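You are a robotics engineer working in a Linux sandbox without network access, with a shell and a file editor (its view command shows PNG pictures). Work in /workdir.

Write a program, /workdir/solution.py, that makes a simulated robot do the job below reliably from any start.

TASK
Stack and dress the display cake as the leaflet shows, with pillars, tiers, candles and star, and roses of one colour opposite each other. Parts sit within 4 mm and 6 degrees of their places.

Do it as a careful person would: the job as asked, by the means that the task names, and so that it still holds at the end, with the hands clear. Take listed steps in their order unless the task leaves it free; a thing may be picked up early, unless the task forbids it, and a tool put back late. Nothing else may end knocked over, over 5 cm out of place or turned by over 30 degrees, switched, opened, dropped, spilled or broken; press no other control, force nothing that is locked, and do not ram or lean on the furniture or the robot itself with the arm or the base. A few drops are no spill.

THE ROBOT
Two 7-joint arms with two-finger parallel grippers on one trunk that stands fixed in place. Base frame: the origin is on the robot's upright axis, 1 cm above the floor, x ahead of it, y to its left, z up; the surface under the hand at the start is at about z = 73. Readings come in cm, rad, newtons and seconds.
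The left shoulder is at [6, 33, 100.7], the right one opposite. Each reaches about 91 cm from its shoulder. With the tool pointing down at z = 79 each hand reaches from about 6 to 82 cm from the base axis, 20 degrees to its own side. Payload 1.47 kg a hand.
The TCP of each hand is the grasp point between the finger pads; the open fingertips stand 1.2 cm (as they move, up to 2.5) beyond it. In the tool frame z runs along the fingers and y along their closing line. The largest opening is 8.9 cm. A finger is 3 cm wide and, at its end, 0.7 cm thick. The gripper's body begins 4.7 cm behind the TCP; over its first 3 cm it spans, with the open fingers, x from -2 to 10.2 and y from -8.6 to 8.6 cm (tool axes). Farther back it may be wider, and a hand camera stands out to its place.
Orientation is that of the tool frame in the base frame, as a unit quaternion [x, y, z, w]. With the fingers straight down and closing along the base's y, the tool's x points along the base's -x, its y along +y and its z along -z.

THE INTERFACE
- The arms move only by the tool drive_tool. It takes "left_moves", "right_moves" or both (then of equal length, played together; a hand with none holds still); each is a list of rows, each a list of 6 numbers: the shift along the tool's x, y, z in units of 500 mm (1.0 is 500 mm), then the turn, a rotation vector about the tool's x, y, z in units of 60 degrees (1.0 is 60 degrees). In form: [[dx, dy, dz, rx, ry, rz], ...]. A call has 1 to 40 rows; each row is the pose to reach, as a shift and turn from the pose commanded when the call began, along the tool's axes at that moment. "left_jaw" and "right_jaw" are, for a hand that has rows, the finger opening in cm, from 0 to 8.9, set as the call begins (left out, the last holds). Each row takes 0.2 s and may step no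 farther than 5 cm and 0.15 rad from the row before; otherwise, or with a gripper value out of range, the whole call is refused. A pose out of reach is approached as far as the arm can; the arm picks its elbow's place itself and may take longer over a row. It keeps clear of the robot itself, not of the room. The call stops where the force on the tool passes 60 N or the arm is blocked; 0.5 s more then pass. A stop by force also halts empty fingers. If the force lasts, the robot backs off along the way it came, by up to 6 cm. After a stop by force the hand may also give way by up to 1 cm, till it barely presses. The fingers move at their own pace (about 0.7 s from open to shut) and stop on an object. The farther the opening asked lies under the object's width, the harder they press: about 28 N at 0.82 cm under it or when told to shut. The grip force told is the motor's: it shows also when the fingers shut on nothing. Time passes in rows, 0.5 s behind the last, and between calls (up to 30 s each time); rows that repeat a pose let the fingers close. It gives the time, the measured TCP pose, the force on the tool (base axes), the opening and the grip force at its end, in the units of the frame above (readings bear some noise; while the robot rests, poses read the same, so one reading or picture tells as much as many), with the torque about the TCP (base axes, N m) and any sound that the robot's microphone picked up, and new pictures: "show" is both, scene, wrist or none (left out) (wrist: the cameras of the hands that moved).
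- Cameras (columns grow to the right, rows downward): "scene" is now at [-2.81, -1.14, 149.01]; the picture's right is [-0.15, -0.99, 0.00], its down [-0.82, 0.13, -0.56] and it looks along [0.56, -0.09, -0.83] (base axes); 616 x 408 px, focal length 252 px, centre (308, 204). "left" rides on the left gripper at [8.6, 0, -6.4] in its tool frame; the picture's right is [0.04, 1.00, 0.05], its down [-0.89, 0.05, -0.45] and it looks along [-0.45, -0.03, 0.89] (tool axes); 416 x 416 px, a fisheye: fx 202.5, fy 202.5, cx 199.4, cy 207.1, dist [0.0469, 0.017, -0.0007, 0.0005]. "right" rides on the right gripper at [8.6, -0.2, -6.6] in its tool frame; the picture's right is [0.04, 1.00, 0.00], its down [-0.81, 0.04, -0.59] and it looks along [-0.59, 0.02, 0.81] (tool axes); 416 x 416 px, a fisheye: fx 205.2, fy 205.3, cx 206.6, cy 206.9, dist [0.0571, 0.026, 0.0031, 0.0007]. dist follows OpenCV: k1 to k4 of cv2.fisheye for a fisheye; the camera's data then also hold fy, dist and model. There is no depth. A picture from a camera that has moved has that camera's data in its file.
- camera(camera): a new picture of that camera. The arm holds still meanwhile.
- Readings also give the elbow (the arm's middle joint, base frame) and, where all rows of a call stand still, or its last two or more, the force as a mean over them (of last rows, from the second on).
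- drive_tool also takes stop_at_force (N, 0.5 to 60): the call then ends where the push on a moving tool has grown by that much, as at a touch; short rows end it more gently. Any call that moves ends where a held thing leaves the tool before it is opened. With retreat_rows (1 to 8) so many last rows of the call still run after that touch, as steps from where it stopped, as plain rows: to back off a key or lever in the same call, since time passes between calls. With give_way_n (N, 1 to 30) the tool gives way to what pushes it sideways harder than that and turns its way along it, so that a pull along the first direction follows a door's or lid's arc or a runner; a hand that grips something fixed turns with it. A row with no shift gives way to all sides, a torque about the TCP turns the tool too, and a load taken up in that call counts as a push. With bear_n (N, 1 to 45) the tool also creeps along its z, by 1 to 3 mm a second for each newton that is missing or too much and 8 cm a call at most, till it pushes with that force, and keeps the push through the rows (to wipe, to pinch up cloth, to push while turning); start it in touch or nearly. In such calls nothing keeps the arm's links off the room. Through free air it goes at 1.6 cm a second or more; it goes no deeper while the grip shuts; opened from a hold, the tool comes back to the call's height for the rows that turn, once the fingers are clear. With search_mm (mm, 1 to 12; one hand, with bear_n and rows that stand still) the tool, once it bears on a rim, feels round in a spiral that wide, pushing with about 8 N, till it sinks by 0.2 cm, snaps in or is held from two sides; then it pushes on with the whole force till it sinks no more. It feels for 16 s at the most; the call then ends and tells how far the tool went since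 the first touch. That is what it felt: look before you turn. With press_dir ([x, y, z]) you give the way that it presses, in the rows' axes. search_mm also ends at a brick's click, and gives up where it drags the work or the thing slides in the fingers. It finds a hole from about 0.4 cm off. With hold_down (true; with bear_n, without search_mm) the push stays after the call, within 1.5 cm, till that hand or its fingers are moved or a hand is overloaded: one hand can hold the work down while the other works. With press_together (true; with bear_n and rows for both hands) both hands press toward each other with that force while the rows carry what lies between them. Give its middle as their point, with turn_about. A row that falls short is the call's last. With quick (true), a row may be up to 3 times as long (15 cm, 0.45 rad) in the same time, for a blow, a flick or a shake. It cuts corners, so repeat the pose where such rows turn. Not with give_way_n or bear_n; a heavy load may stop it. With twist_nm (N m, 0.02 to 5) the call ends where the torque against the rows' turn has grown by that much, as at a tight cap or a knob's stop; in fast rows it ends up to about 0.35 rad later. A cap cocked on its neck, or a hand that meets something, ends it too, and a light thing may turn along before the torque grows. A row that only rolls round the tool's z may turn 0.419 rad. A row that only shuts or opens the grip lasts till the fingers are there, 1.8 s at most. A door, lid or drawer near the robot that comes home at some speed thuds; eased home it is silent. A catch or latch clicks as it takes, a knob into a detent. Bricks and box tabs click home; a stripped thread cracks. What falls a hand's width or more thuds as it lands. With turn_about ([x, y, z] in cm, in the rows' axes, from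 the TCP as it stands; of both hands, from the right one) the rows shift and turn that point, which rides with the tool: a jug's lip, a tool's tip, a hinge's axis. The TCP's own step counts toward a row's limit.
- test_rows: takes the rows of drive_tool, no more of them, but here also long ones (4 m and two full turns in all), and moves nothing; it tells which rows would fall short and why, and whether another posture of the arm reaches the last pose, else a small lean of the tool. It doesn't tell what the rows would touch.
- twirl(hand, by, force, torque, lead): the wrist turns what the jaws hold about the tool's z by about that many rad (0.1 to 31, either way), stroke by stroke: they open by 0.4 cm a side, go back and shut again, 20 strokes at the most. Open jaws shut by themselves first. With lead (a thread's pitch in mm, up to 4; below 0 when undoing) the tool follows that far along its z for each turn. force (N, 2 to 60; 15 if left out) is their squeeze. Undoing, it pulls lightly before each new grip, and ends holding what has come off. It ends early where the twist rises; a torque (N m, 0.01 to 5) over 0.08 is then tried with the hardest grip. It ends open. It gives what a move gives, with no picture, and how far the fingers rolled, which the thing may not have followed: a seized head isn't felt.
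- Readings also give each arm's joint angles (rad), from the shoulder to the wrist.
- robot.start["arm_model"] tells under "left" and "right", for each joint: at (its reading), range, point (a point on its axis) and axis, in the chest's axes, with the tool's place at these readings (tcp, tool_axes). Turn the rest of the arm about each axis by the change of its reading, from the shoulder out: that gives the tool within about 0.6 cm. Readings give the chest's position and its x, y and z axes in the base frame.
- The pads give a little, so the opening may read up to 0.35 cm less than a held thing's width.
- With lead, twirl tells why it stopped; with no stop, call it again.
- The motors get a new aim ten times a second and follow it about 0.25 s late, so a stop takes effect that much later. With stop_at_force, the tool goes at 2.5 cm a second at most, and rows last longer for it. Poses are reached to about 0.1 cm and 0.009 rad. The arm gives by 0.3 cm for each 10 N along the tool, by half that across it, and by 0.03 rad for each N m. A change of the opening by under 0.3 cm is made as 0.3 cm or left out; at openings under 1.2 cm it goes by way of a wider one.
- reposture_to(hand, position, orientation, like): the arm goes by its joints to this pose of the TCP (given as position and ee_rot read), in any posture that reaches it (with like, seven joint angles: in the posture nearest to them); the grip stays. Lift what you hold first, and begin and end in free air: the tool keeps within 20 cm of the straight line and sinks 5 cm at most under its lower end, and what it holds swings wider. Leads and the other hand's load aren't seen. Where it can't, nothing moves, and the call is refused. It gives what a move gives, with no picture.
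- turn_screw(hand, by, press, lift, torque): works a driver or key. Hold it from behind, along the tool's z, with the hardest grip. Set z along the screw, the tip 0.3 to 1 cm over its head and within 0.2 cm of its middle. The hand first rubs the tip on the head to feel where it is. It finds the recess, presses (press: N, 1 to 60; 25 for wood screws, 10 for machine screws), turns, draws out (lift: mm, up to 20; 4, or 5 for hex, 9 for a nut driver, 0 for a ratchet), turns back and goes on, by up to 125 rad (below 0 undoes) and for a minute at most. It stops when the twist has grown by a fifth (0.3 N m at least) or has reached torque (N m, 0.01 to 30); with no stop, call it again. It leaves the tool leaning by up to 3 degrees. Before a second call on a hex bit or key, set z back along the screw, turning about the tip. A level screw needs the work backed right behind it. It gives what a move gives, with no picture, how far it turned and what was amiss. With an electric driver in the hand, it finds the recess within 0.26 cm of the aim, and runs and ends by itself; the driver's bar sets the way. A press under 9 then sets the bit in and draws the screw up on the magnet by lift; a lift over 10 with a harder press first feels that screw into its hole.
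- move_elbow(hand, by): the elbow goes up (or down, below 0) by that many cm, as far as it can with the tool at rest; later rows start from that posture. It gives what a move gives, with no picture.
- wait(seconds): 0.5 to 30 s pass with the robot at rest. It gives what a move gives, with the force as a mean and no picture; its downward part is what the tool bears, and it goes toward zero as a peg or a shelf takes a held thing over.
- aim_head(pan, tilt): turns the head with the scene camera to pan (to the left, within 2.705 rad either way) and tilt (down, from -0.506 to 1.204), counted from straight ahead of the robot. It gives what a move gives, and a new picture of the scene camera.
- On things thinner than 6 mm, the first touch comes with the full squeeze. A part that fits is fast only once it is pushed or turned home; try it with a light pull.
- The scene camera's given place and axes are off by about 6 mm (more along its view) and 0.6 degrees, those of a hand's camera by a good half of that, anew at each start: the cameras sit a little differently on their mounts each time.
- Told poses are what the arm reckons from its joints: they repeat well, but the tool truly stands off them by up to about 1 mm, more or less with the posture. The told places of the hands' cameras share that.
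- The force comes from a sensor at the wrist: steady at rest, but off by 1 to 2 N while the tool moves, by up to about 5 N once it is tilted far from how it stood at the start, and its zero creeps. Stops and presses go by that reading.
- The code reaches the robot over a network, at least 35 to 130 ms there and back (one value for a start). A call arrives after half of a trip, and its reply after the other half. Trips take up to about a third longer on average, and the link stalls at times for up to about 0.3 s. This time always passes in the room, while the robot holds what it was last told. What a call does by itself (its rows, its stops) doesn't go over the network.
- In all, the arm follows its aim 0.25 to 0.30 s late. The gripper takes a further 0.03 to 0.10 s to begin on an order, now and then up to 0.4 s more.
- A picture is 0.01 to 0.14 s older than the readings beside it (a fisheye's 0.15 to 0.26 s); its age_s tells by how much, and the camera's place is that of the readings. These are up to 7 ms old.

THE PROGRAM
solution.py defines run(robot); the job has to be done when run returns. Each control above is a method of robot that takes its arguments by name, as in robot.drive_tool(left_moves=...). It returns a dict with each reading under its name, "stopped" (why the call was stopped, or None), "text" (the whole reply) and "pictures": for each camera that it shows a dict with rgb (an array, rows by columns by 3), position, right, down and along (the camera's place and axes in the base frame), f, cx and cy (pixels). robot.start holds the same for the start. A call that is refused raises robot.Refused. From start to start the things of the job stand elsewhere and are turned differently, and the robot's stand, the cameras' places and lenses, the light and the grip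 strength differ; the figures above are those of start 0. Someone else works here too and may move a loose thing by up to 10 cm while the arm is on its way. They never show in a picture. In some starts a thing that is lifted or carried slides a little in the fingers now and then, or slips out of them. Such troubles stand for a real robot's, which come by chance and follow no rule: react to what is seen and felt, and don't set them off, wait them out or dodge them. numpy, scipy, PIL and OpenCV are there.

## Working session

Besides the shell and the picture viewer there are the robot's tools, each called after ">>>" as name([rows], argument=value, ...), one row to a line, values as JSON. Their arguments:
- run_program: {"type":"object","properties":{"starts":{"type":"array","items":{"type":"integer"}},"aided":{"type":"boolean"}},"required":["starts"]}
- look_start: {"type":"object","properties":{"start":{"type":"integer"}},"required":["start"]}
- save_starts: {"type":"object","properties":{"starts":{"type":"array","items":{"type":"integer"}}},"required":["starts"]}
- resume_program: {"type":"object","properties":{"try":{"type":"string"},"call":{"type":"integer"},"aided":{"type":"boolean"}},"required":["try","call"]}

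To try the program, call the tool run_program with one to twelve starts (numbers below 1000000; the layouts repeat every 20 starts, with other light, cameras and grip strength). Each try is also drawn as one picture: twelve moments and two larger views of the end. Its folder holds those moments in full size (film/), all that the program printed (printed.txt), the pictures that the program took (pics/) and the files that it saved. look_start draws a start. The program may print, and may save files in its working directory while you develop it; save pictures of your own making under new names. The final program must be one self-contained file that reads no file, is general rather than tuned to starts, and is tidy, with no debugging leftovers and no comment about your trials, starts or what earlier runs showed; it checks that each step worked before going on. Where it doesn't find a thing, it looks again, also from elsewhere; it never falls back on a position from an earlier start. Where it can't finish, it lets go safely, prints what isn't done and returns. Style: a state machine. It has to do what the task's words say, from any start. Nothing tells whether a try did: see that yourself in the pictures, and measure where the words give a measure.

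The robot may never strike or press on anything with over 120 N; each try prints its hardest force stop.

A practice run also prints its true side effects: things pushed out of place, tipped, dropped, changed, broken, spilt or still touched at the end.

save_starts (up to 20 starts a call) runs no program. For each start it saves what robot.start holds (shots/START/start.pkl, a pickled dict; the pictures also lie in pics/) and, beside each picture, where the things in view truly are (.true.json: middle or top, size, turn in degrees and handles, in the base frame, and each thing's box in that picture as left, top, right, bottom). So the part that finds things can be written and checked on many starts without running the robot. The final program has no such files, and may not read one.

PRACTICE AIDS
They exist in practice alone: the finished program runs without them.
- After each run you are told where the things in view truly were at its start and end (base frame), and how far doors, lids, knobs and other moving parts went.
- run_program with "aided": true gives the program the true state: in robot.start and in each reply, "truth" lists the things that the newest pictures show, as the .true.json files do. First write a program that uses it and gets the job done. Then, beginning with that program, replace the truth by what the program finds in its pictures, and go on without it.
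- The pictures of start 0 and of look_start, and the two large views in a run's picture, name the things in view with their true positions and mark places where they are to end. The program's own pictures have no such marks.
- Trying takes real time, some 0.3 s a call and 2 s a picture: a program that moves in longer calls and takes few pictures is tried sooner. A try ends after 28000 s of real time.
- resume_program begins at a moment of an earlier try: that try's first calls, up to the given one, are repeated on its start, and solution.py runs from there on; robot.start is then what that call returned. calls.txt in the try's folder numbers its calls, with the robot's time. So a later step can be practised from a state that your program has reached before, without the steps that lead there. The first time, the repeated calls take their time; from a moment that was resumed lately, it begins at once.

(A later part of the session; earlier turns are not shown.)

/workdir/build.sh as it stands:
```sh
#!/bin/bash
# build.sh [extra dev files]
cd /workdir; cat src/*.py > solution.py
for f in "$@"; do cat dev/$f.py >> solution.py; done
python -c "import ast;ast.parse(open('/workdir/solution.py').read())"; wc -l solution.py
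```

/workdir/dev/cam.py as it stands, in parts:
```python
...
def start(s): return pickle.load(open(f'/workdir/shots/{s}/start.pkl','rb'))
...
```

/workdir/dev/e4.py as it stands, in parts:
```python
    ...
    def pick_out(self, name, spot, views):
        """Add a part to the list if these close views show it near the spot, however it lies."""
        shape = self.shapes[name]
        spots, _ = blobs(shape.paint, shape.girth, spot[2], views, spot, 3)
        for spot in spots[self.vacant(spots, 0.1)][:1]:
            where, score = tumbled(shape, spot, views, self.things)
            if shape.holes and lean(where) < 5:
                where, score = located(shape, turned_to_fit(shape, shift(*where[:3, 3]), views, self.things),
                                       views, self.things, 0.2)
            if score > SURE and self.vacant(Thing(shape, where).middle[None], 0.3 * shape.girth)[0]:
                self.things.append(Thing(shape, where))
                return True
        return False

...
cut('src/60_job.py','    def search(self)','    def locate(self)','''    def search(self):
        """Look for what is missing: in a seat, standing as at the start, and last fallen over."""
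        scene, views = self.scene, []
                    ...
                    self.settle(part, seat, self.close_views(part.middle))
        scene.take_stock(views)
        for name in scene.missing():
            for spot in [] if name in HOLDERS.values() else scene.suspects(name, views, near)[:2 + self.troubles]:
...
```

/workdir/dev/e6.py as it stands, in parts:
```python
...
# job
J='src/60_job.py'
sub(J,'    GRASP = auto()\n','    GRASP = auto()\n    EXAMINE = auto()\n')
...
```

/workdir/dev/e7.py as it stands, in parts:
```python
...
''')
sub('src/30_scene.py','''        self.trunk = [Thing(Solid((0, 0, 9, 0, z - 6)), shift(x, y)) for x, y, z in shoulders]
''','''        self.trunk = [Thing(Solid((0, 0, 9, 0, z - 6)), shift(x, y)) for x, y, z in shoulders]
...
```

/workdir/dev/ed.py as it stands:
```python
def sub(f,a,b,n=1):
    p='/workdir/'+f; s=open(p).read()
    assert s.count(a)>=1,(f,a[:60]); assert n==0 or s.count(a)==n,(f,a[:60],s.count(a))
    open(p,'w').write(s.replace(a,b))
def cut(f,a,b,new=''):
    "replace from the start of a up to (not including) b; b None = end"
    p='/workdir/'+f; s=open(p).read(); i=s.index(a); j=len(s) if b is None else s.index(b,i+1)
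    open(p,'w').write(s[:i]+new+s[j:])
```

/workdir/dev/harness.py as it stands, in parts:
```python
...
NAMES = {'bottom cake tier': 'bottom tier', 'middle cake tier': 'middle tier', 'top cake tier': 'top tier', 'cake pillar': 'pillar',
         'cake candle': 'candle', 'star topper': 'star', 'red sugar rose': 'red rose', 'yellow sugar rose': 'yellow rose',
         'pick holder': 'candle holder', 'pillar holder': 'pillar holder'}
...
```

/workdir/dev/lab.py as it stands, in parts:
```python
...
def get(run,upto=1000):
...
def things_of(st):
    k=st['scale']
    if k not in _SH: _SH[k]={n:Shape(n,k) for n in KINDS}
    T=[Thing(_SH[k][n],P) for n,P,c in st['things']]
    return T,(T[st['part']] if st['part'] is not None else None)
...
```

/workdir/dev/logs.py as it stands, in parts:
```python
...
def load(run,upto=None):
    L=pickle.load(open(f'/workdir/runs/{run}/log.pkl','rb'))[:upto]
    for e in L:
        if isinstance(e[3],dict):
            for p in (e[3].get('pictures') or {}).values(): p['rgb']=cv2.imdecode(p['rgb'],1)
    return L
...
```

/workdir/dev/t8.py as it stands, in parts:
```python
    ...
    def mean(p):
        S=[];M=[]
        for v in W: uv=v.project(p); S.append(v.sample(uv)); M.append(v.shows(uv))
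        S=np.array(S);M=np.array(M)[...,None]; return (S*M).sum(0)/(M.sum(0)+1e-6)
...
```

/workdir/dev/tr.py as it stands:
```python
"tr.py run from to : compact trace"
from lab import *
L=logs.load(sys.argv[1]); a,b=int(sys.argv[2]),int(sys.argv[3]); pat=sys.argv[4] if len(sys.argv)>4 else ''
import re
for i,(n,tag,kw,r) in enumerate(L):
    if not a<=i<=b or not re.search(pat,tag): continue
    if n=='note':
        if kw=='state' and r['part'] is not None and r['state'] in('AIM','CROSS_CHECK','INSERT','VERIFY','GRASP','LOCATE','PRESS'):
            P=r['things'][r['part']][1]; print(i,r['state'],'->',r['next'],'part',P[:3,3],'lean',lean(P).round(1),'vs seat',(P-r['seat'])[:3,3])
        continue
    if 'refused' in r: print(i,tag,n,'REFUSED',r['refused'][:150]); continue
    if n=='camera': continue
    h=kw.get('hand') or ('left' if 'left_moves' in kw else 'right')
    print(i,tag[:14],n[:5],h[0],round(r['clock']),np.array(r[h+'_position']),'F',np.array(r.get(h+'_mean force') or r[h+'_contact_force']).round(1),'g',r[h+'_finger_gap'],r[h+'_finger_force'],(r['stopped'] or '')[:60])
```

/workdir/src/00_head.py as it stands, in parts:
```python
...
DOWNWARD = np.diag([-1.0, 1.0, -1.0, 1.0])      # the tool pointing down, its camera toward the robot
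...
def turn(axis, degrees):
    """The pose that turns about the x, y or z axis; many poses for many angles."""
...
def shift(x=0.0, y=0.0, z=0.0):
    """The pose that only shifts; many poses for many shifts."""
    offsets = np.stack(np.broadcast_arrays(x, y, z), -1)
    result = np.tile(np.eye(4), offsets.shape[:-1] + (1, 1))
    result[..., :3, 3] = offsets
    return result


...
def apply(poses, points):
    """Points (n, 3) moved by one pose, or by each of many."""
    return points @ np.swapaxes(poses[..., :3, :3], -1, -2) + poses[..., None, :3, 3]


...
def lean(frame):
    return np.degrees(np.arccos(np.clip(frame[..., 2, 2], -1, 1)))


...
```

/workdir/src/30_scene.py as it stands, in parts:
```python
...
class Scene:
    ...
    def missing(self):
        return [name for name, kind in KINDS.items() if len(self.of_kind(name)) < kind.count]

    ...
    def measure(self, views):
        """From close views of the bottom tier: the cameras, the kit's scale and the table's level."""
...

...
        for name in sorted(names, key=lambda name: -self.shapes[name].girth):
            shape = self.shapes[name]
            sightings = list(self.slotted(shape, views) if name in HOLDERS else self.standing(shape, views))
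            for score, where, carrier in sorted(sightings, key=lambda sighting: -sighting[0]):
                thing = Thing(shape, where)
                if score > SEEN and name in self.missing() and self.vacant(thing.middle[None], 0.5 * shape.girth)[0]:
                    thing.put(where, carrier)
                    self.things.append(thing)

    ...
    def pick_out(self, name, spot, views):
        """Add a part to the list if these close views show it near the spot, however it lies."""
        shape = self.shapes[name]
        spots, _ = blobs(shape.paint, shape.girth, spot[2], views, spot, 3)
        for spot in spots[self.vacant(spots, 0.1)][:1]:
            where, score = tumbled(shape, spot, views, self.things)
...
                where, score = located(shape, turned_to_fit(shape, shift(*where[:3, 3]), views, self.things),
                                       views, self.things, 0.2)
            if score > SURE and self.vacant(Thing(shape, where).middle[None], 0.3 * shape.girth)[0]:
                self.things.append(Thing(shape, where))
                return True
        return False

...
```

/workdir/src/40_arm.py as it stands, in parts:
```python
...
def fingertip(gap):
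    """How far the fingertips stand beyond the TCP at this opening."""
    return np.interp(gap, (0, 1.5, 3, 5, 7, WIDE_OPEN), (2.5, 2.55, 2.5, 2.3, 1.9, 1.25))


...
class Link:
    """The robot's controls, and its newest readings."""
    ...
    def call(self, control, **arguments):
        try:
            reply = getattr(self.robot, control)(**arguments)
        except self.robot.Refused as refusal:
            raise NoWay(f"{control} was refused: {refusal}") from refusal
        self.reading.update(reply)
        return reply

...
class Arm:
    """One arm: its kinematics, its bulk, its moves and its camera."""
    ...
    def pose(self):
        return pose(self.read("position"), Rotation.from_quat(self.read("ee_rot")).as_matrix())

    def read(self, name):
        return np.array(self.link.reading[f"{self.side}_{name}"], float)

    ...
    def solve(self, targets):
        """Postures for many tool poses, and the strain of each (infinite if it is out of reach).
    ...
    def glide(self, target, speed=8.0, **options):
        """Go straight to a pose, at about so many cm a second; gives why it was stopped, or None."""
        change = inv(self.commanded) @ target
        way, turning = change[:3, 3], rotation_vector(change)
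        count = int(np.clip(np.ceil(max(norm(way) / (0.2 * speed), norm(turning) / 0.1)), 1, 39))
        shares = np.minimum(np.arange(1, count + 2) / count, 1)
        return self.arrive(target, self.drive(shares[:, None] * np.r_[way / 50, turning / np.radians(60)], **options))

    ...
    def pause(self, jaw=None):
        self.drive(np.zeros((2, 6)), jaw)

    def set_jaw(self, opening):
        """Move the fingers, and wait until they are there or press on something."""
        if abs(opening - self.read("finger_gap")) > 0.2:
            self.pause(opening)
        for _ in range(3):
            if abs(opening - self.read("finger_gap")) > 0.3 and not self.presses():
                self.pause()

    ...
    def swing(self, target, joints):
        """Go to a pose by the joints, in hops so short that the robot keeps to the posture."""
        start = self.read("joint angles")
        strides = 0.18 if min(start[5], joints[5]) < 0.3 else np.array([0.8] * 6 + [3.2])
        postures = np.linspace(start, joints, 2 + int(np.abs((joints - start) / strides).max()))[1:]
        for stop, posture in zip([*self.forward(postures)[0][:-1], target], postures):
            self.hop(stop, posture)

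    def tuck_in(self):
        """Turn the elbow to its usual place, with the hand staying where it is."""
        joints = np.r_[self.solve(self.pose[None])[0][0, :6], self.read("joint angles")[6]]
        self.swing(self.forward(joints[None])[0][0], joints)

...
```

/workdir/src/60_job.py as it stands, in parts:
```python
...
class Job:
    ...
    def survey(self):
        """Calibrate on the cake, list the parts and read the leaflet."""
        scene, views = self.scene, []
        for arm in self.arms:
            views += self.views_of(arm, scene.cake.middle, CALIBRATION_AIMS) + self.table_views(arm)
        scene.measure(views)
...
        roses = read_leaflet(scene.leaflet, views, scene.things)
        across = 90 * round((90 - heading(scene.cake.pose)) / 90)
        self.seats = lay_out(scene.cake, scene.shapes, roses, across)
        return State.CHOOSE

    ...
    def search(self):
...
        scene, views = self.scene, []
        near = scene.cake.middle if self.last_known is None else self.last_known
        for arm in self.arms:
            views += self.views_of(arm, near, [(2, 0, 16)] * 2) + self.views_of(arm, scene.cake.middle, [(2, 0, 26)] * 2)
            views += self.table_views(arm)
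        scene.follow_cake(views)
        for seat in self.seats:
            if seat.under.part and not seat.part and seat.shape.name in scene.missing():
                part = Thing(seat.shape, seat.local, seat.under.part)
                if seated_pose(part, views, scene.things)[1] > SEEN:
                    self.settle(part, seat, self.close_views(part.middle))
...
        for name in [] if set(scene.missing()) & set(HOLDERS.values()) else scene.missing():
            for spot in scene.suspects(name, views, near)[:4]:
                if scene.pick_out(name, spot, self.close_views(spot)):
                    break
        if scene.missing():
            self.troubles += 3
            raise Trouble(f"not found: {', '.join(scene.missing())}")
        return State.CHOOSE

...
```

View /workdir/pics/m.png

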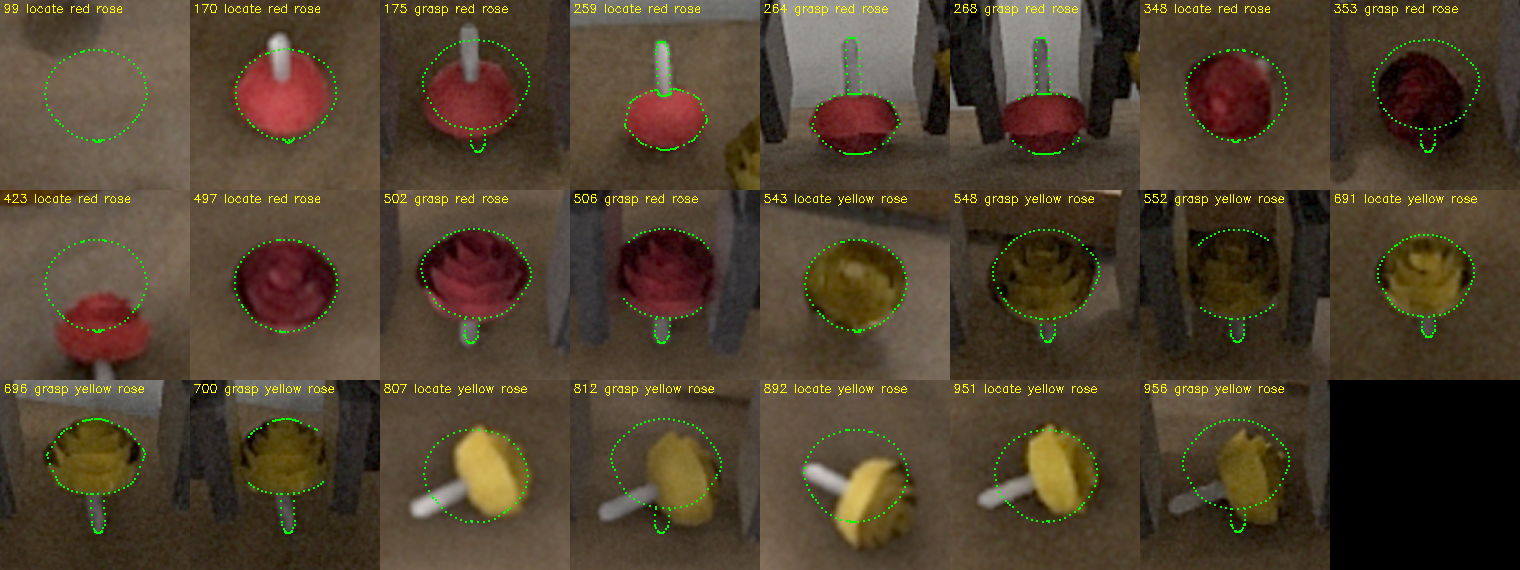

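```bash
cd /workdir/dev && cat > e9.py <<'E'
from ed import *
sub('src/30_scene.py','''    def take_stock(self, views):
        """Add to the list whichever of the missing things the views show."""
        for name in sorted(self.missing(), key''','''    def take_stock(self, names, views):
        """Add to the list whichever of these missing things the views show upright, on the table or in a holder."""
        for name in sorted(names, key''')
sub('src/60_job.py','''        scene.measure(views)
        scene.take_stock(views)''','''        scene.measure(views)
        scene.take_stock(scene.missing(), views)''')
sub('src/60_job.py','''        scene.take_stock(views)
        for name in []''','''        scene.take_stock([name for name in scene.missing() if "rose" not in name], views)
        for name in []''')
sub('src/60_job.py','''"""Look for what is missing: in a seat, standing as at the start, and last fallen over."""''','''"""Look for what is missing: in a seat, standing as at the start, or anyhow. Roses topple easily."""''')
sub('src/30_scene.py','if shape.holes and lean(where) < 5:','if lean(where) < 6:')
E
python e9.py; sed -i 's/take_stock(V/take_stock(sc.missing(),V/; s/take_stock(views/take_stock(sc.missing(),views/' t13.py; grep -n take_stock t13.py; cd ..; ./build.sh harness job_run
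```

```text
15:    sc.take_stock(W); col=read_leaflet(sc.leaflet,W,sc.things)
1995 solution.py
```

>>> run_program(starts=[28,35,29], aided=true)

```text
start 28: the program ran to its end; ended at 1961 s after 1447 calls; force stops 0; side effects: none; picture: runs/020_start28/film.png
truly, at the start (base frame, cm): bottom cake tier middle [57.2, -8.9, 78.0], turned -100.0 degrees; cake pillar middle [59.5, 17.9, 79.7], turned 5.0 degrees; cake pillar middle [65.2, 20.8, 79.7], turned 179.0 degrees; cake pillar middle [62.4, 12.2, 79.7], turned 22.0 degrees; cake pillar middle [68.1, 15.1, 79.7], turned 126.0 degrees; red sugar rose middle [67.9, -24.1, 76.0], turned -52.0 degrees; yellow sugar rose middle [42.9, 5.5, 76.0], turned -9.0 degrees; red sugar rose middle [47.5, -41.6, 76.0], turned -113.0 degrees; yellow sugar rose middle [43.1, -13.0, 76.0], turned -20.0 degrees; middle cake tier middle [45.5, 19.7, 78.6], turned -73.0 degrees; top cake tier middle [38.4, -23.3, 76.5], turned -162.0 degrees; cake candle middle [53.0, -24.4, 79.4], turned 20.0 degrees; cake candle middle [53.0, -29.7, 79.4], turned 133.0 degrees; cake candle middle [59.3, -24.3, 79.4], turned 91.0 degrees; cake candle middle [59.5, -35.0, 79.4], turned -79.0 degrees; star topper middle [59.4, -29.6, 79.4], turned -14.0 degrees
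truly, at the end (base frame, cm): bottom cake tier middle [57.2, -8.9, 78.0], turned -100.0 degrees; cake pillar middle [59.8, -12.6, 82.9], turned -24.0 degrees; cake pillar middle [53.5, -11.5, 82.9], turned 5.0 degrees; cake pillar middle [54.5, -5.3, 82.9], turned 96.0 degrees; yellow sugar rose middle [58.4, -2.0, 82.0], turned -106.0 degrees; red sugar rose middle [50.2, -7.7, 82.0], turned -115.0 degrees; yellow sugar rose middle [56.0, -15.9, 82.0], turned 28.0 degrees; middle cake tier middle [57.2, -8.9, 91.0], turned -100.0 degrees; top cake tier middle [57.1, -8.9, 95.2], turned -137.0 degrees; cake candle middle [45.9, 9.6, 74.7], turned 146.0 degrees; cake candle middle [57.9, -4.6, 95.3], turned -15.0 degrees; cake candle middle [59.3, -24.3, 79.4], turned 91.0 degrees; cake candle middle [61.5, -9.6, 95.3], turned -43.0 degrees; star topper middle [59.4, -29.6, 79.4], turned -14.0 degrees; pick holder middle [52.9, -29.8, 75.5], turned -89.0 degrees; candy stick middle [55.4, 39.8, 77.0], turned 101.0 degrees
alarm 496 red; exam 549 [ 0.05 -0.07  0.06]; alarm 1256 can; exam 1309 [ 0.   -0.1  -0.02]; alarm 1406 can; exam 1459 [-0.04  0.09 -0.01]; Not done: candle, candle, star

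start 35: the program ran to its end; ended at 774 s after 477 calls; force stops 0; side effects: none; picture: runs/020_start35/film.png
truly, at the start (base frame, cm): bottom cake tier middle [41.4, -11.7, 78.4], turned -83.0 degrees; cake pillar middle [47.9, 12.7, 79.8], turned 74.0 degrees; cake pillar middle [52.6, 9.4, 79.8], turned 129.0 degrees; cake pillar middle [44.6, 7.9, 79.8], turned 113.0 degrees; cake pillar middle [49.4, 4.6, 79.8], turned 179.0 degrees; red sugar rose middle [23.9, -26.2, 76.6], turned -123.0 degrees; yellow sugar rose middle [57.4, -30.4, 76.6], turned 120.0 degrees; red sugar rose middle [62.7, -29.8, 76.6], turned -14.0 degrees; yellow sugar rose middle [43.0, -45.9, 76.6], turned 92.0 degrees; middle cake tier middle [32.2, 12.3, 78.9], turned -89.0 degrees; top cake tier middle [25.8, -15.1, 77.0], turned 76.0 degrees; cake candle middle [44.5, -28.7, 79.6], turned -60.0 degrees; cake candle middle [44.3, -33.5, 79.6], turned 169.0 degrees; cake candle middle [50.3, -28.9, 79.6], turned 16.0 degrees; cake candle middle [49.9, -38.5, 79.6], turned -7.0 degrees; star topper middle [50.1, -33.7, 79.7], turned -20.0 degrees
truly, at the end (base frame, cm): bottom cake tier middle [41.4, -11.7, 78.4], turned -83.0 degrees; cake pillar middle [47.9, 12.7, 79.8], turned 74.0 degrees; cake pillar middle [52.6, 9.4, 79.8], turned 129.0 degrees; cake pillar middle [44.6, 7.9, 79.8], turned 113.0 degrees; cake pillar middle [49.4, 4.6, 79.8], turned 179.0 degrees; red sugar rose middle [23.9, -26.2, 76.6], turned -123.0 degrees; yellow sugar rose middle [57.4, -30.4, 76.6], turned 120.0 degrees; red sugar rose middle [87.3, -54.7, 75.9], turned 82.0 degrees; yellow sugar rose middle [43.0, -45.9, 76.6], turned 92.0 degrees; middle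 cake tier middle [32.2, 12.3, 78.9], turned -89.0 degrees; top cake tier middle [25.8, -15.1, 77.0], turned 76.0 degrees; cake candle middle [44.5, -28.7, 79.6], turned -60.0 degrees; cake candle middle [44.3, -33.5, 79.6], turned 169.0 degrees; cake candle middle [50.3, -28.9, 79.6], turned 16.0 degrees; cake candle middle [49.9, -38.5, 79.6], turned -7.0 degrees; star topper middle [50.1, -33.7, 79.7], turned -20.0 degrees
alarm 175 red; exam 228 [ 0.03 -0.44 -0.37]; carry: no room to put the red rose in
  @ 228 228; carry: no room to put the red rose in
  @ 230 230; carry: no room to put the red rose in
  @ 232 232; set_down: the red rose had to be set down
  @ 234 239; search: not found: red rose
  @ 242 377; search: not found: red rose
Not done: red rose, yellow rose, red rose, yellow rose, pillar, pillar, pillar, pillar, middle tier, top tier, candle, candle, candle, candle, star

start 29: the program ran to its end; ended at 1892 s after 1366 calls; force stops 0; side effects: none; picture: runs/020_start29/film.png
truly, at the start (base frame, cm): bottom cake tier middle [53.0, -2.7, 77.8], turned -75.0 degrees; cake pillar middle [56.7, 25.0, 79.3], turned -74.0 degrees; cake pillar middle [62.5, 25.7, 79.3], turned 123.0 degrees; cake pillar middle [57.4, 19.2, 79.3], turned -134.0 degrees; cake pillar middle [63.2, 19.9, 79.3], turned 92.0 degrees; red sugar rose middle [70.0, 12.8, 76.0], turned -10.0 degrees; yellow sugar rose middle [39.6, -34.9, 76.0], turned -45.0 degrees; red sugar rose middle [44.9, -29.1, 76.0], turned 173.0 degrees; yellow sugar rose middle [39.0, -8.0, 76.0], turned -131.0 degrees; middle cake tier middle [46.4, 19.0, 78.3], turned 107.0 degrees; top cake tier middle [44.1, -17.1, 76.4], turned 12.0 degrees; cake candle middle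 [59.6, -21.1, 79.0], turned -138.0 degrees; cake candle middle [61.9, -25.4, 79.0], turned 142.0 degrees; cake candle middle [64.8, -18.4, 79.0], turned -28.0 degrees; cake candle middle [69.3, -27.0, 79.0], turned -72.0 degrees; star topper middle [67.1, -22.7, 79.1], turned 16.0 degrees
truly, at the end (base frame, cm): bottom cake tier middle [53.0, -2.7, 77.8], turned -75.0 degrees; cake pillar middle [49.4, -0.6, 82.2], turned -177.0 degrees; yellow sugar rose middle [51.3, 3.5, 81.4], turned 169.0 degrees; red sugar rose middle [46.8, -4.4, 81.4], turned -151.0 degrees; middle cake tier middle [52.9, -2.7, 89.6], turned 15.0 degrees; top cake tier middle [52.9, -2.7, 93.4], turned -59.0 degrees; cake candle middle [59.6, -21.1, 79.0], turned -138.0 degrees; cake candle middle [61.9, -25.4, 79.0], turned 142.0 degrees; cake candle middle [64.8, -18.4, 79.0], turned -28.0 degrees; cake candle middle [42.8, -28.8, 74.8], turned 25.0 degrees; star topper middle [67.1, -22.7, 79.1], turned 16.0 degrees; candy stick middle [43.3, 46.2, 77.1], turned 169.0 degrees; lollipop middle [50.7, 42.8, 77.6], turned -74.0 degrees; lollipop middle [49.5, 46.8, 77.6], turned -74.0 degrees; gingerbread man middle [48.2, 51.5, 78.0], turned -74.0 degrees; trim holder middle [51.0, 48.4, 75.7], turned -74.0 degrees
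miss 277 yel; alarm 370 yel; exam 422 [ 0.09 -0.27  0.03]; alarm 428 yel; exam 481 [ 0.   -0.14 -0.51]; carry: no room to put the yellow rose in
  @ 481 481; carry: no room to put the yellow rose in
  @ 483 483; set_down: the yellow rose had to be set down
  @ 485 492; exam 640 [-0.07  0.1   0.05]; alarm 647 yel; exam 703 [-0.04 -0.01  0.03]; alarm 1503 can; Not done: candle, candle, candle, candle, star
```

```bash
cd /workdir/dev && sed -i 's/sc.take_stock(W)/sc.take_stock(sc.missing(),W)/' t13.py && cat > t40.py <<'E'
"examine results vs truth"
from lab import *
for run in sys.argv[1:]:
    L,V,cams=get(run,5000); print(run)
    for i,e in enumerate(L):
        if e[0]=='note' and e[2]=='shown':
            st=L[i-1][3]; T,p=things_of(st); h=st['arm']; b,a=e[3]['before'],e[3]['after']
            j=max(k for k in range(i-1) if L[k][0]=='note'); vs=[v for v in V if j<v.i<i]
            tr=[]
            for v in vs:
                c=(v.tools[h]@a@shift(z=p.shape.height/2))[:3,3]
                ts=[t for t in v.truth if NAMES.get(t['name'])==p.shape.name and norm(np.array(t['centre'])-c)<3]
                if ts: tr.append([*apply(inv(v.tools[h]),np.array([ts[0]['centre']]))[0],ts[0]['tilt']])
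            mid=lambda P:(P@shift(z=p.shape.height/2))[:3,3]
            tilt=lambda P:np.degrees(np.arctan2(P[:2,2],-P[2,2])).round(1)
            print(i,p.shape.name[:4],h[0],len(vs),'dfoot',(a-b)[:3,3],'tilt',tilt(b),tilt(a),'dmid',mid(a)-mid(b),'true',np.mean(tr,0)[:3]-mid(b) if tr else None,tr and np.mean(tr,0)[3].round(1))
E
python t40.py 020_start28 020_start35 020_start29; python tr.py 020_start35 228 242
```

```text
020_start28
220 red  r 6 dfoot [ 0.02 -0.02  0.04] tilt [-0.1  0.1] [3.5 0.9] dmid [0.14 0.01 0.05] true [ 0.11 -0.01 -0.01] 0.2
310 yell l 6 dfoot [-0.07  0.01  0.01] tilt [ 0.1 -0.1] [ 0.8 -0.9] dmid [-0.04 -0.02  0.01] true [-0.05 -0.02  0.06] 1.0
400 yell r 6 dfoot [-0.07 -0.17  0.08] tilt [-14.8   0. ] [-15.    2.1] dmid [-0.07 -0.1   0.08] true [-0.07 -0.06  0.06] 15.0
489 red  r 6 dfoot [ 0.04 -0.05  0.05] tilt [-15.1  -0.2] [-15.    1.7] dmid [0.04 0.01 0.05] true [-0.02  0.    0.05] 15.0
548 red  r 6 dfoot [ 0.05 -0.07  0.06] tilt [-15.1  -0.2] [-15.3   2.4] dmid [0.04 0.02 0.07] true [-0.01  0.02  0.06] 15.0
656 pill l 6 dfoot [-0.01 -0.03 -0.  ] tilt [0.1 0.1] [0.2 0.1] dmid [-0.   -0.03 -0.  ] true [0.01 0.02 0.04] 0.0
744 pill l 6 dfoot [-0.15  0.13  0.07] tilt [-15.3   0. ] [-15.  -1.] dmid [-0.13  0.05  0.07] true [-0.12  0.04  0.1 ] 15.0
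831 pill l 6 dfoot [-0.03  0.11  0.01] tilt [-0.   0.1] [ 0.1 -0.6] dmid [-0.02  0.05  0.01] true [-0.07 -0.    0.03] 0.0
917 pill l 6 dfoot [-0.   -0.01  0.03] tilt [-0.   0.1] [-0.5  0.1] dmid [-0.04 -0.02  0.03] true [-0.06  0.04  0.07] 0.0
1039 midd r 6 dfoot [-0.01  0.02  0.02] tilt [ 0.1 -0.1] [ 0.1 -0.3] dmid [-0.01  0.01  0.02] true [-0.02 -0.    0.02] 0.5
1142 top  r 6 dfoot [-0.02  0.13 -0.06] tilt [-0.2  0.1] [-0.2  0. ] dmid [-0.02  0.13 -0.06] true [0.06 0.04 0.06] 0.0
1248 cand r 6 dfoot [-0. -0.  0.] tilt [ 0.  -0.3] [-1.7  0.3] dmid [-0.14  0.04  0.01] true [-0.09 -0.02 -0.02] 0.0
1308 cand r 6 dfoot [ 0.   -0.1  -0.02] tilt [ 0.  -0.3] [0.6 0.6] dmid [ 0.05 -0.04 -0.02] true [-0.07 -0.02 -0.05] 0.0
1398 cand r 6 dfoot [0.05 0.15 0.02] tilt [-0.2  0.1] [-1.5 -0.2] dmid [-0.06  0.13  0.02] true [0.02 0.07 0.02] 0.0
1458 cand r 6 dfoot [-0.04  0.09 -0.01] tilt [-0.2  0.1] [2.  0.8] dmid [ 0.13  0.15 -0.01] true [ 0.04  0.07 -0.  ] 0.0
1548 cand r 6 dfoot [0.07 0.08 0.01] tilt [ 0.  -0.1] [0.1 0. ] dmid [0.07 0.09 0.01] true [-0.01  0.01 -0.  ] 0.0
020_start35
168 red  r 6 dfoot [ 0.04 -0.43 -0.36] tilt [-0.2  0.1] [0.6 9.6] dmid [ 0.07 -0.13 -0.33] true [ 0.07 -0.15 -0.37] 9.5
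227 red  r 6 dfoot [ 0.03 -0.44 -0.37] tilt [-0.2  0.1] [ 0.4 10.1] dmid [ 0.05 -0.13 -0.34] true [ 0.05 -0.13 -0.38] 9.5
020_start29
169 red  l 6 dfoot [ 0.   -0.07  0.11] tilt [0.1 0.1] [-0.4  0.2] dmid [-0.01 -0.06  0.11] true [-0.22  0.03  0.11] 0.2
265 yell l 6 dfoot [-0.09 -0.01  0.08] tilt [ 0.  -0.1] [-0.8  1.5] dmid [-0.11  0.04  0.08] true [-0.14  0.01  0.12] 0.0
363 yell r 6 dfoot [-0.04 -0.1   0.03] tilt [-0.1  0.1] [3.  4.2] dmid [0.06 0.03 0.04] true [ 0.07 -0.05  0.07] 3.3
421 yell r 6 dfoot [ 0.09 -0.27  0.03] tilt [-0.1  0.1] [-1.6  7.6] dmid [ 0.05 -0.03  0.05] true [ 0.1  -0.07  0.07] 5.0
480 yell r 6 dfoot [ 0.   -0.14 -0.51] tilt [-1.6  7.6] [0.6 9.5] dmid [ 0.07 -0.09 -0.5 ] true [ 0.05 -0.11 -0.49] 9.0
639 yell l 6 dfoot [-0.07  0.1   0.05] tilt [-60.   -0.2] [-58.   -0.5] dmid [-0.04  0.1  -0.01] true [-0.06 -0.02  0.  ] 59.0
702 yell l 6 dfoot [-0.04 -0.01  0.03] tilt [-58.   -0.5] [-58.2  -1. ] dmid [-0.04 -0.02  0.03] true [-0.06 -0.12  0.02] 59.0
794 red  r 6 dfoot [0.05 0.02 0.12] tilt [-0.  -0.1] [-1.8  0.1] dmid [-0.01  0.03  0.12] true [ 0.1  -0.01  0.12] 0.0
906 pill l 6 dfoot [0.01 0.02 0.11] tilt [0.1 0.1] [-0.8  0. ] dmid [-0.05  0.01  0.11] true [-0.11  0.    0.12] 0.0
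995 pill l 6 dfoot [-0.06 -0.02  0.11] tilt [ 0.2 -0.2] [-0.1 -0. ] dmid [-0.08 -0.01  0.11] true [-0.15  0.01  0.1 ] 0.0
1083 pill l 6 dfoot [-0.09 -0.03  0.09] tilt [0. 0.] [-0.4 -0.2] dmid [-0.12 -0.04  0.09] true [-0.2  -0.    0.11] 0.0
1173 pill l 6 dfoot [-0.08 -0.01  0.11] tilt [-0.3  0. ] [-0.7 -0.1] dmid [-0.12 -0.02  0.11] true [-0.14 -0.01  0.09] 1.0
1284 midd l 6 dfoot [-0.13 -0.02  0.1 ] tilt [-0.1 -0. ] [0.6 0. ] dmid [-0.08 -0.01  0.1 ] true [-0.08  0.01  0.12] 1.0
1391 top  r 6 dfoot [ 0.15  0.07 -0.03] tilt [ 0.2 -0. ] [-0.3  0.1] dmid [ 0.14  0.07 -0.03] true [0.2  0.04 0.14] 0.0
1497 cand r 6 dfoot [0.08 0.   0.13] tilt [-0.   0.3] [0.3 0.6] dmid [0.1  0.03 0.13] true [0.1  0.04 0.13] 0.0
234 set_down red r repos r 331 [ 52.92 -19.31 101.57] F [ 0.7  0.  -0.1] g 2.52 17.8 
235 set_down red r repos r 334 [ 55.74 -20.84  80.89] F [0.6 0.2 0. ] g 2.52 17.1 
236 set_down red r drive r 339 [ 55.68 -20.78  77.75] F [0.9 0.3 0. ] g 2.52 16.9 
237 set_down red r drive r 340 [ 55.68 -20.78  77.75] F [0.9 0.3 0.1] g 3.6 0.1 
238 set_down red r drive r 344 [ 57.96 -24.65  83.12] F [ 0.8  0.3 -0.1] g 3.6 0.1 
242 search red ros repos r 347 [ 45.89 -26.3  102.81] F [ 0.7  0.2 -0.1] g 3.6 0.1 
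```

```bash
cd /workdir/dev && cat > tw.py <<'E'
"tw.py run name : true places of things with this name, when they change"
from lab import *
L,V,cams=get(sys.argv[1],9000); seen=[]
for v in V:
    for t in v.truth or []:
        if NAMES.get(t['name'])==sys.argv[2]:
            c=np.r_[t['centre'],t['tilt']/10]
            if all(norm(c-s)>.4 for s in seen) and not v.tag.startswith('exam'): seen.append(c); print(v.i,v.tag,t['centre'],t['tilt'],t['yaw'])
for i,e in enumerate(L):
    if e[0]!='note' and any('sound' in k or 'heard' in k for k in e[3]): print(i,e[1],[(k,e[3][k]) for k in e[3] if 'sound' in k or 'heard' in k])
E
python tw.py 020_start35 'red rose'; python tr.py 020_start35 105 125; python - <<'E'
import pickle
L=pickle.load(open('/workdir/runs/020_start35/log.pkl','rb'))
for i in (237,238,242): print(L[i][3]['text'][-250:].replace('\n',' | '))
E
ls ../runs/020_start35/film | head -20
```

```text
0  [23.9, -26.2, 76.6] 0 -123.0
0  [62.7, -29.8, 76.6] 0 -14.0
173 aim red rose [47.7, -11.1, 85.7] 10 167.0
247 search red rose [60.7, -27.2, 75.9] 79 -162.0
252 search red rose [63.5, -30.4, 75.9] 79 -162.0
258 search red rose [67.0, -34.3, 75.9] 79 -162.0
262 search red rose [69.3, -36.9, 75.9] 79 -162.0
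268 search red rose [72.6, -40.6, 75.9] 79 -162.0
271 search red rose [73.5, -41.6, 75.9] 79 -162.0
274 search red rose [74.4, -42.6, 75.9] 79 -162.0
281 search red rose [79.7, -48.5, 75.9] 79 -162.0
285 search red rose [82.2, -51.4, 75.9] 79 -162.0
289 search red rose [84.8, -54.3, 75.9] 79 -162.0
293 search red rose [87.3, -54.7, 75.9] 80 82.0
105 LOCATE -> GRASP part [ 62.63 -29.72  74.8 ] lean 0.0 vs seat [ 14.92 -18.86  -5.39]
106 grasp red rose drive r 190 [ 62.66 -29.67  85.47] F [ 0.5 -0.1  0.1] g 4.24 0.0 
107 grasp red rose drive r 194 [ 62.63 -29.68  78.4 ] F [ 0.2  0.2 -0.3] g 4.24 0.0 
108 grasp red rose drive r 195 [ 62.64 -29.68  78.44] F [ 0.3  0.2 -0.2] g 4.24 0.2 
110 grasp red rose drive r 196 [ 62.64 -29.68  78.43] F [ 0.2  0.2 -0.3] g 4.24 0.0 
111 grasp red rose drive r 197 [ 62.64 -29.78  78.45] F [ 0.3  0.1 -0.3] g 2.56 18.8 
112 grasp red rose drive r 198 [ 62.64 -29.78  78.45] F [ 0.3  0.  -0.4] g 2.56 18.4 
114 grasp red rose drive r 201 [ 62.62 -29.8   81.67] F [0.  0.2 0. ] g 2.56 18.7 
115 GRASP -> CARRY part [ 62.64 -29.77  78.02] lean 0.0 vs seat [ 14.93 -18.92  -2.17]
116 examine red ro repos r 203 [ 62.56 -29.77  89.56] F [ 0.2  0.1 -0.1] g 2.56 18.3 
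117 examine red ro repos r 207 [ 43.99 -20.   116.75] F [ 0.4  0.1 -0.1] g 2.52 17.9 
118 examine red ro repos l 208 [ 34.99  36.44 107.52] F [ 0.   0.4 -0.8] g 8.88 0.0 
119 examine red ro repos l 209 [ 39.85  36.18 107.56] F [ 0.1 -0.1 -0.7] g 8.88 0.0 
120 examine red ro repos l 210 [ 44.5   35.15 107.59] F [ 0.3 -0.1 -0.9] g 8.88 0.1 
121 examine red ro repos l 212 [ 48.82  33.4  107.79] F [ 0.3 -0.1 -0.5] g 8.88 0.0 
122 examine red ro repos l 212 [ 52.68  30.82 107.91] F [-0.2 -0.4 -0.7] g 8.88 0.1 
123 examine red ro repos l 214 [ 55.99  27.41 108.02] F [-0.4 -0.3 -0.7] g 8.88 0.1 
124 examine red ro repos l 215 [ 58.56  23.48 108.09] F [ 0.1 -0.2 -0.8] g 8.88 0.1 
125 examine red ro repos l 216 [ 60.28  18.9  108.11] F [-0.1  0.1 -0.4] g 8.88 0.0 
37, 1.22, -2.466] | right_elbow: [28.31, -32.91, 120.4] | right joints allow a turn about the tool's z of: [5.76, -1.571] | chest position: [0.02, 0.01, 100.71] | chest axes: [[1.0, 0.0, 0.0], [0.0, 1.0, 0.0], [0.0, 0.0, 1.0]] | head pan, tilt: [-0.148, 0.922]
, 1.384, -2.428] | right_elbow: [27.81, -34.31, 120.91] | right joints allow a turn about the tool's z of: [5.76, -0.698] | chest position: [0.02, 0.01, 100.71] | chest axes: [[1.0, 0.0, 0.0], [0.0, 1.0, 0.0], [0.0, 0.0, 1.0]] | head pan, tilt: [-0.148, 0.922]
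_force: 0.1 | right_joint angles: [-0.072, -0.099, 0.024, 1.988, 0.37, 1.485, 0.052] | right_elbow: [8.31, -33.01, 130.4] | chest position: [0.01, 0.01, 100.71] | chest axes: [[1.0, 0.0, 0.0], [0.0, 1.0, 0.0], [0.0, 0.0, 1.0]] | head pan, tilt: [-0.148, 0.922]
00_0s.png
01_43s.png
02_65s.png
03_105s.png
04_134s.png
05_194s.png
06_244s.png
07_302s.png
08_378s.png
09_524s.png
10_645s.png
11_774s.png
```

View /workdir/runs/020_start35/film.png

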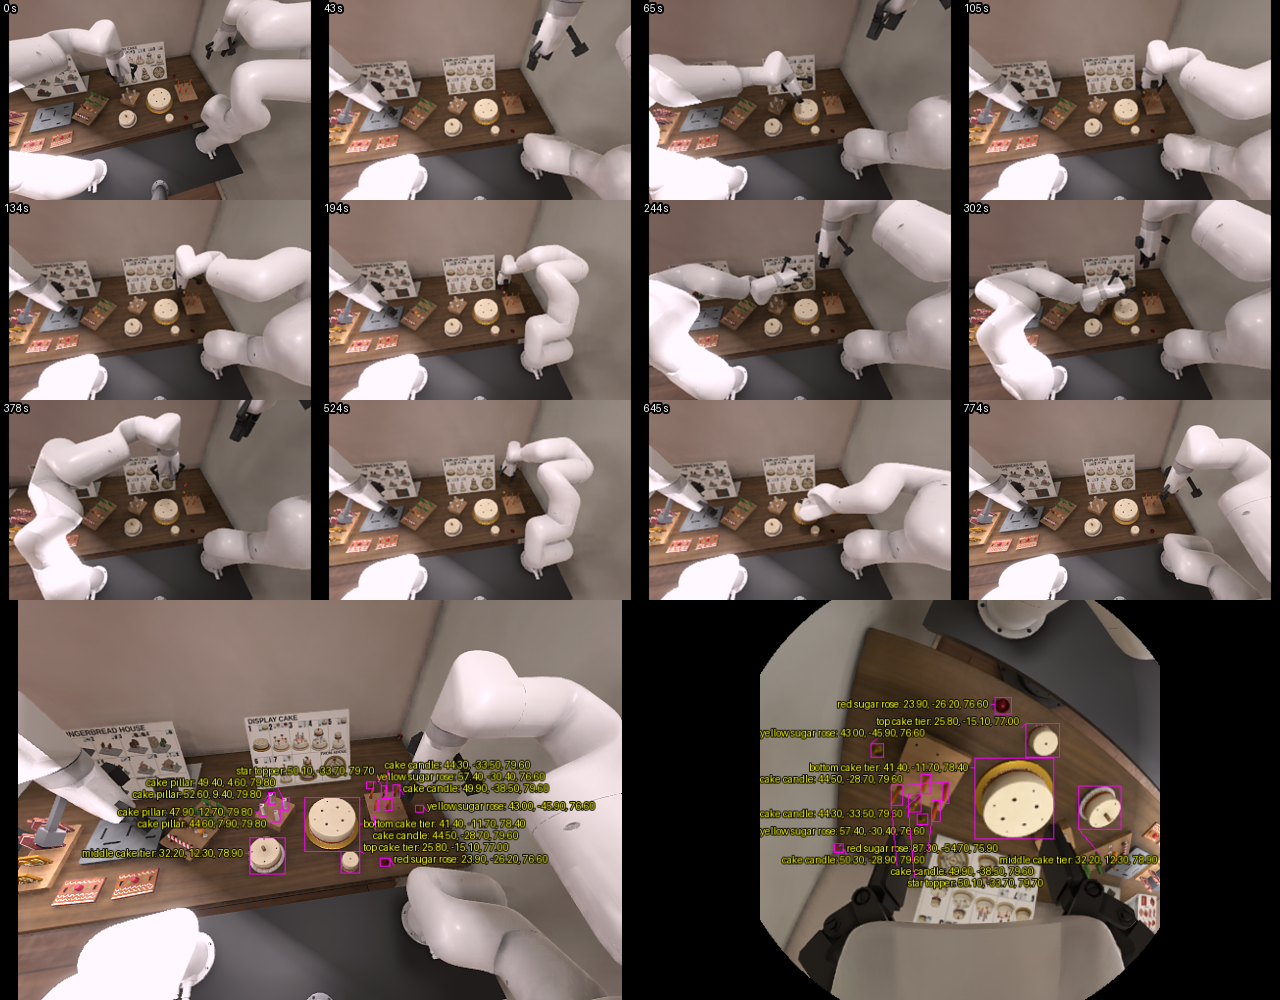

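```bash
cd /workdir/dev && cat > t41.py <<'E'
import pickle,glob,os,numpy as np,sys
for p in sorted(glob.glob('/workdir/runs/'+sys.argv[1]+'/log.pkl')):
    L=pickle.load(open(p,'rb')); seen=[]; clock=0; out=[]
    for i,e in enumerate(L):
        if e[0]=='note' or 'refused' in e[3]: continue
        clock=e[3].get('clock',clock)
        if not e[3].get('pictures'): continue
        for t in e[3].get('truth') or []:
            if 'rose' in t['name'] and t['tilt']>20 and t['centre'][2]<78:
                c=np.array(t['centre'])
                if all(np.linalg.norm(c-s)>.4 for s in seen): seen.append(c); out.append(f"{i}@{clock:.0f} {t['name'][0]}({c[0]:.0f},{c[1]:.0f}) t{t['tilt']} y{t['yaw']:.0f}")
    if out: print(p.split('/')[-2],len(out),'; '.join(out[:4]+out[4:][-1:]))
E
python t41.py '*'
```

```text
Traceback (most recent call last):
  File "/workdir/dev/t41.py", line 5, in <module>
    if e[0]=='note' or 'refused' in e[3]: continue
       ~^^^
KeyError: 0
```

```bash
cd /workdir/dev && python t41.py '0[12]*'; cat > t42.py <<'E'
"rose grips: gap after closing, later tilt"
import pickle,glob,os,numpy as np,sys
from scipy.spatial.transform import Rotation as R
rows=[]
for p in sorted(glob.glob('/workdir/runs/'+sys.argv[1]+'/log.pkl')):
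    L=pickle.load(open(p,'rb')); rd={}; cur=None
    for i,e in enumerate(L):
        if e[0]=='note':
            if e[2]=='state' and e[3]['state']=='GRASP' and 'rose' in e[1] and e[3]['next']=='CARRY':
                h=e[3]['arm']; cur=[p.split('/')[-2],i,h,e[3]['scale'],e[3]['grip'],pre,[]]; rows.append(cur); cur[6].append(last)
            if e[2]=='state' and e[3]['state'] in('RELEASE','SET_DOWN','INSERT'): cur=None
            continue
        if 'refused' in e[3]: continue
        rd.update(e[3])
        if e[3].get('pictures') and 'rose' in e[1] and e[1][:3] in('gra','aim'):
            h=list(e[3]['pictures'])[0]; P=np.array(rd[h+'_position']); Rm=R.from_quat(rd[h+'_ee_rot']).as_matrix()
            ts=[t for t in e[3]['truth'] if 'rose' in t['name'] and np.linalg.norm(t['centre']-P)<4]
            pre=last if 'last' in dir() else None
            last=ts and (rd[h+'_finger_gap'],rd[h+'_finger_force'],ts[0]['tilt'],(ts[0]['yaw']-np.degrees(np.arctan2(Rm[1,1],Rm[0,1])))%360,Rm.T@(ts[0]['centre']-P))
            if cur: cur[6].append(last)
out=[]
for run,i,h,k,G,pre,S in rows:
    if len(S)>1 and pre and S[0] and S[1]:
        out.append((S[1][2],run,i,f'k{k:.2f} pitch{np.degrees(np.arccos(-G[2,2])):.0f} yaw{pre[3]:.0f} gap/k {S[0][0]/k:.2f} {S[1][0]/k:.2f} F{S[0][1]:.0f} {S[1][1]:.0f} tilt {S[0][2]} {S[1][2]}',np.round(pre[4],1),np.round(S[1][4]-S[0][4],1)))
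print(len(out),np.bincount([o[0] for o in out]))
for o in sorted(out,key=lambda o:-o[0])[:12]+out[:8]: print(*o[1:])
E
python t42.py '0[12][023568]*'
```

```text
010_start16 1 133@224 y(72,-30) t180 y157
011_start7 1 119@226 r(28,-8) t180 y78
015_start30 9 193@275 y(52,-42) t79 y-177; 201@287 y(50,-44) t79 y156; 204@289 y(50,-44) t79 y156; 207@293 y(49,-44) t79 y156; 225@322 y(45,-47) t79 y137
015_start35 9 265@435 y(22,-1) t80 y84; 446@704 y(40,-22) t131 y-118; 458@720 y(50,-29) t131 y-118; 461@727 y(54,-32) t131 y-118; 487@771 y(80,-51) t130 y-118
016_start35 6 141@248 r(53,-5) t79 y13; 145@252 r(51,-3) t79 y80; 148@256 r(52,0) t79 y-134; 264@430 r(26,-24) t180 y80; 367@614 r(28,-26) t80 y54
018_start35 3 99@185 r(61,-37) t180 y75; 286@509 r(55,-21) t62 y-68; 749@1262 y(29,-26) t80 y40
020_start29 1 502@644 y(71,4) t63 y-102
020_start35 11 247@359 r(61,-27) t79 y-162; 252@368 r(64,-30) t79 y-162; 258@379 r(67,-34) t79 y-162; 262@386 r(69,-37) t79 y-162; 293@442 r(87,-55) t80 y82
108 [74 23  2  1  2  2  2  0  1  0  1]
020_start35 115 k0.96 pitch0 yaw76 gap/k 2.66 2.62 F18 18 tilt 0 10 [0.1 0.1 1.8] [-0.  -0.4 -0.4]
015_start35 356 k0.96 pitch60 yaw3 gap/k 2.70 2.66 F18 18 tilt 80 8 [ 0.6 -0.   2.6] [ 0.  -0.1 -0.1]
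010_start3 93 k0.96 pitch0 yaw318 gap/k 2.71 2.66 F17 16 tilt 0 6 [ 0.3 -0.2  1.8] [-0.2  0.1 -0.1]
016_start35 97 k0.96 pitch0 yaw76 gap/k 2.66 2.66 F19 17 tilt 0 6 [0.  0.1 1.8] [-0.1 -0.2 -0.1]
010_start3 138 k0.96 pitch0 yaw333 gap/k 2.74 2.66 F19 17 tilt 0 5 [ 0.1 -0.1  1.7] [-0.   0.  -0.1]
020_start29 310 k0.97 pitch0 yaw195 gap/k 2.66 2.66 F17 18 tilt 1 5 [0.2 0.  1.9] [-0.1 -0.2  0. ]
015_start30 163 k0.97 pitch15 yaw230 gap/k 2.73 2.68 F16 16 tilt 0 4 [0.2 0.1 2.1] [ 0.  -0.2 -0.1]
018_start35 702 k0.96 pitch15 yaw62 gap/k 2.78 2.78 F18 18 tilt 0 4 [ 0.2 -0.   2.2] [ 0.1 -0.  -0.1]
013_start16 199 k0.98 pitch15 yaw301 gap/k 2.77 2.77 F16 17 tilt 3 3 [ 0.2 -0.   2.1] [-0.1  0.   0. ]
012_start2 194 k0.96 pitch30 yaw120 gap/k 2.75 2.75 F17 16 tilt 2 2 [1.2 0.  2.7] [-0. -0. -0.]
020_start28 346 k1.06 pitch15 yaw250 gap/k 2.71 2.71 F19 19 tilt 2 2 [ 0.2 -0.   2.2] [-0. -0. -0.]
010_start11 133 k1.08 pitch0 yaw163 gap/k 2.67 2.67 F19 19 tilt 1 1 [ 0.  -0.1  1.7] [ 0.1 -0.1 -0.1]
010_start11 87 k1.08 pitch0 yaw107 gap/k 2.70 2.67 F18 18 tilt 1 0 [0.  0.1 1.7] [ 0.1 -0.  -0.1]
010_start11 133 k1.08 pitch0 yaw163 gap/k 2.67 2.67 F19 19 tilt 1 1 [ 0.  -0.1  1.7] [ 0.1 -0.1 -0.1]
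010_start11 181 k1.08 pitch0 yaw99 gap/k 2.70 2.70 F18 18 tilt 1 1 [ 0.1 -0.   1.6] [ 0.   0.1 -0. ]
010_start11 224 k1.08 pitch0 yaw20 gap/k 2.70 2.70 F19 18 tilt 1 1 [0.1 0.  1.7] [ 0.  0. -0.]
010_start16 94 k0.98 pitch0 yaw179 gap/k 2.77 2.77 F16 16 tilt 0 0 [ 0.1 -0.   1.8] [-0.   0.1  0.1]
010_start3 93 k0.96 pitch0 yaw318 gap/k 2.71 2.66 F17 16 tilt 0 6 [ 0.3 -0.2  1.8] [-0.2  0.1 -0.1]
010_start3 138 k0.96 pitch0 yaw333 gap/k 2.74 2.66 F19 17 tilt 0 5 [ 0.1 -0.1  1.7] [-0.   0.  -0.1]
012_start1 95 k0.96 pitch15 yaw270 gap/k 2.78 2.78 F16 16 tilt 1 1 [1.  0.1 2.3] [ 0.  -0.1  0. ]
```

```bash
cd /workdir/dev && cat x_grip.py; cat > x_rose.py <<'E'


def run(robot):
    link = Link(robot)
    A = [Arm(link, "left"), Arm(link, "right")]
    T = robot.start['truth']
    roses = [t for t in T if 'sugar rose' in t['name']]
    k = (roses[0]['foot_top_z'][1] - roses[0]['foot_top_z'][0]) / 3.7
    def go(arm, P):
        arm.swing(P, arm.solve(P[None])[0][0])
    def park(arm):
        x, y, z = arm.pivots[0]
        go(arm, shift(x + 24, y + 3, z + 7) @ turn("z", -30 * np.sign(y)) @ DOWNWARD)
    def see(arm):
        arm.pause()
        r = link.call("camera", camera=arm.side)
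        ts = [t for t in r['truth'] if 'rose' in t['name'] and norm(t['centre'] - arm.pose[:3, 3]) < 6]
        return f"t{ts[0]['tilt']}/{apply(inv(arm.pose), np.array([ts[0]['centre']]))[0, 2]:.1f}/{arm.read('finger_force'):.0f}" if ts else 'gone'
    for arm in A:
        arm.tuck_in(); park(arm)
    for t in roses:
        x, y, _ = t['centre']; arm = A[int(y < -5)]
        foot = shift(x, y, t['foot_top_z'][0])
        G = foot @ turn("z", 25) @ shift(z=2.7 * k) @ DOWNWARD @ shift(z=BITE - fingertip(2.7))
        try:
            go(arm, shift(z=22) @ G); arm.set_jaw(4.3); arm.glide(shift(z=6) @ G)
            if arm.glide(G, 2.5, stop_at_force=5):
                arm.glide(shift(z=22) @ G); print('blocked'); park(arm); continue
            arm.set_jaw(2.75 * k - SQ); out = [see(arm)]
            s = arm.glide(shift(z=22) @ G); out.append(see(arm))
            for _ in range(3):
                park(arm); go(arm, shift(z=22) @ G); link.call("wait", seconds=20); out.append(see(arm))
            arm.glide(shift(z=0.3) @ G); arm.glide(G, 0.5, stop_at_force=3); arm.set_jaw(4.3); arm.glide(shift(z=22) @ G)
            print(round(k, 2), *out, s or '')
            park(arm)
        except Trouble as e:
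            print(e)
BITE, SQ = 0.85, 0.55
E
cd .. && cat src/00_head.py src/10_camera.py src/20_shapes.py src/40_arm.py dev/x_rose.py > solution.py
```

```text
def run(robot):
    def go(z, n, jaw=None, **kw):
        if jaw is not None: kw['left_jaw'] = jaw
        r = robot.drive_tool(left_moves=[[0, 0, -z / 50 * min(1, (i + 1) / max(n - 1, 1)), 0, 0, 0] for i in range(n)], **kw)
        print(r['left_finger_gap'], r['left_finger_force'], r['left_contact_force'][2], (r['stopped'] or '')[11:17], end=' | ')
    for jaw in (0.90, 0.90, 0.90, 0.8, 0.8, 0.7, 0.7, 0.6, 1.0, 1.0):
        print('\n', jaw, end=': ')
        go(0, 2, jaw); go(0, 2); go(0, 2); go(2.5, 6, stop_at_force=15); go(0, 10); go(-2.5, 10, stop_at_force=5); robot.drive_tool(left_moves=[[0] * 6] * 2, left_jaw=2.8)
```

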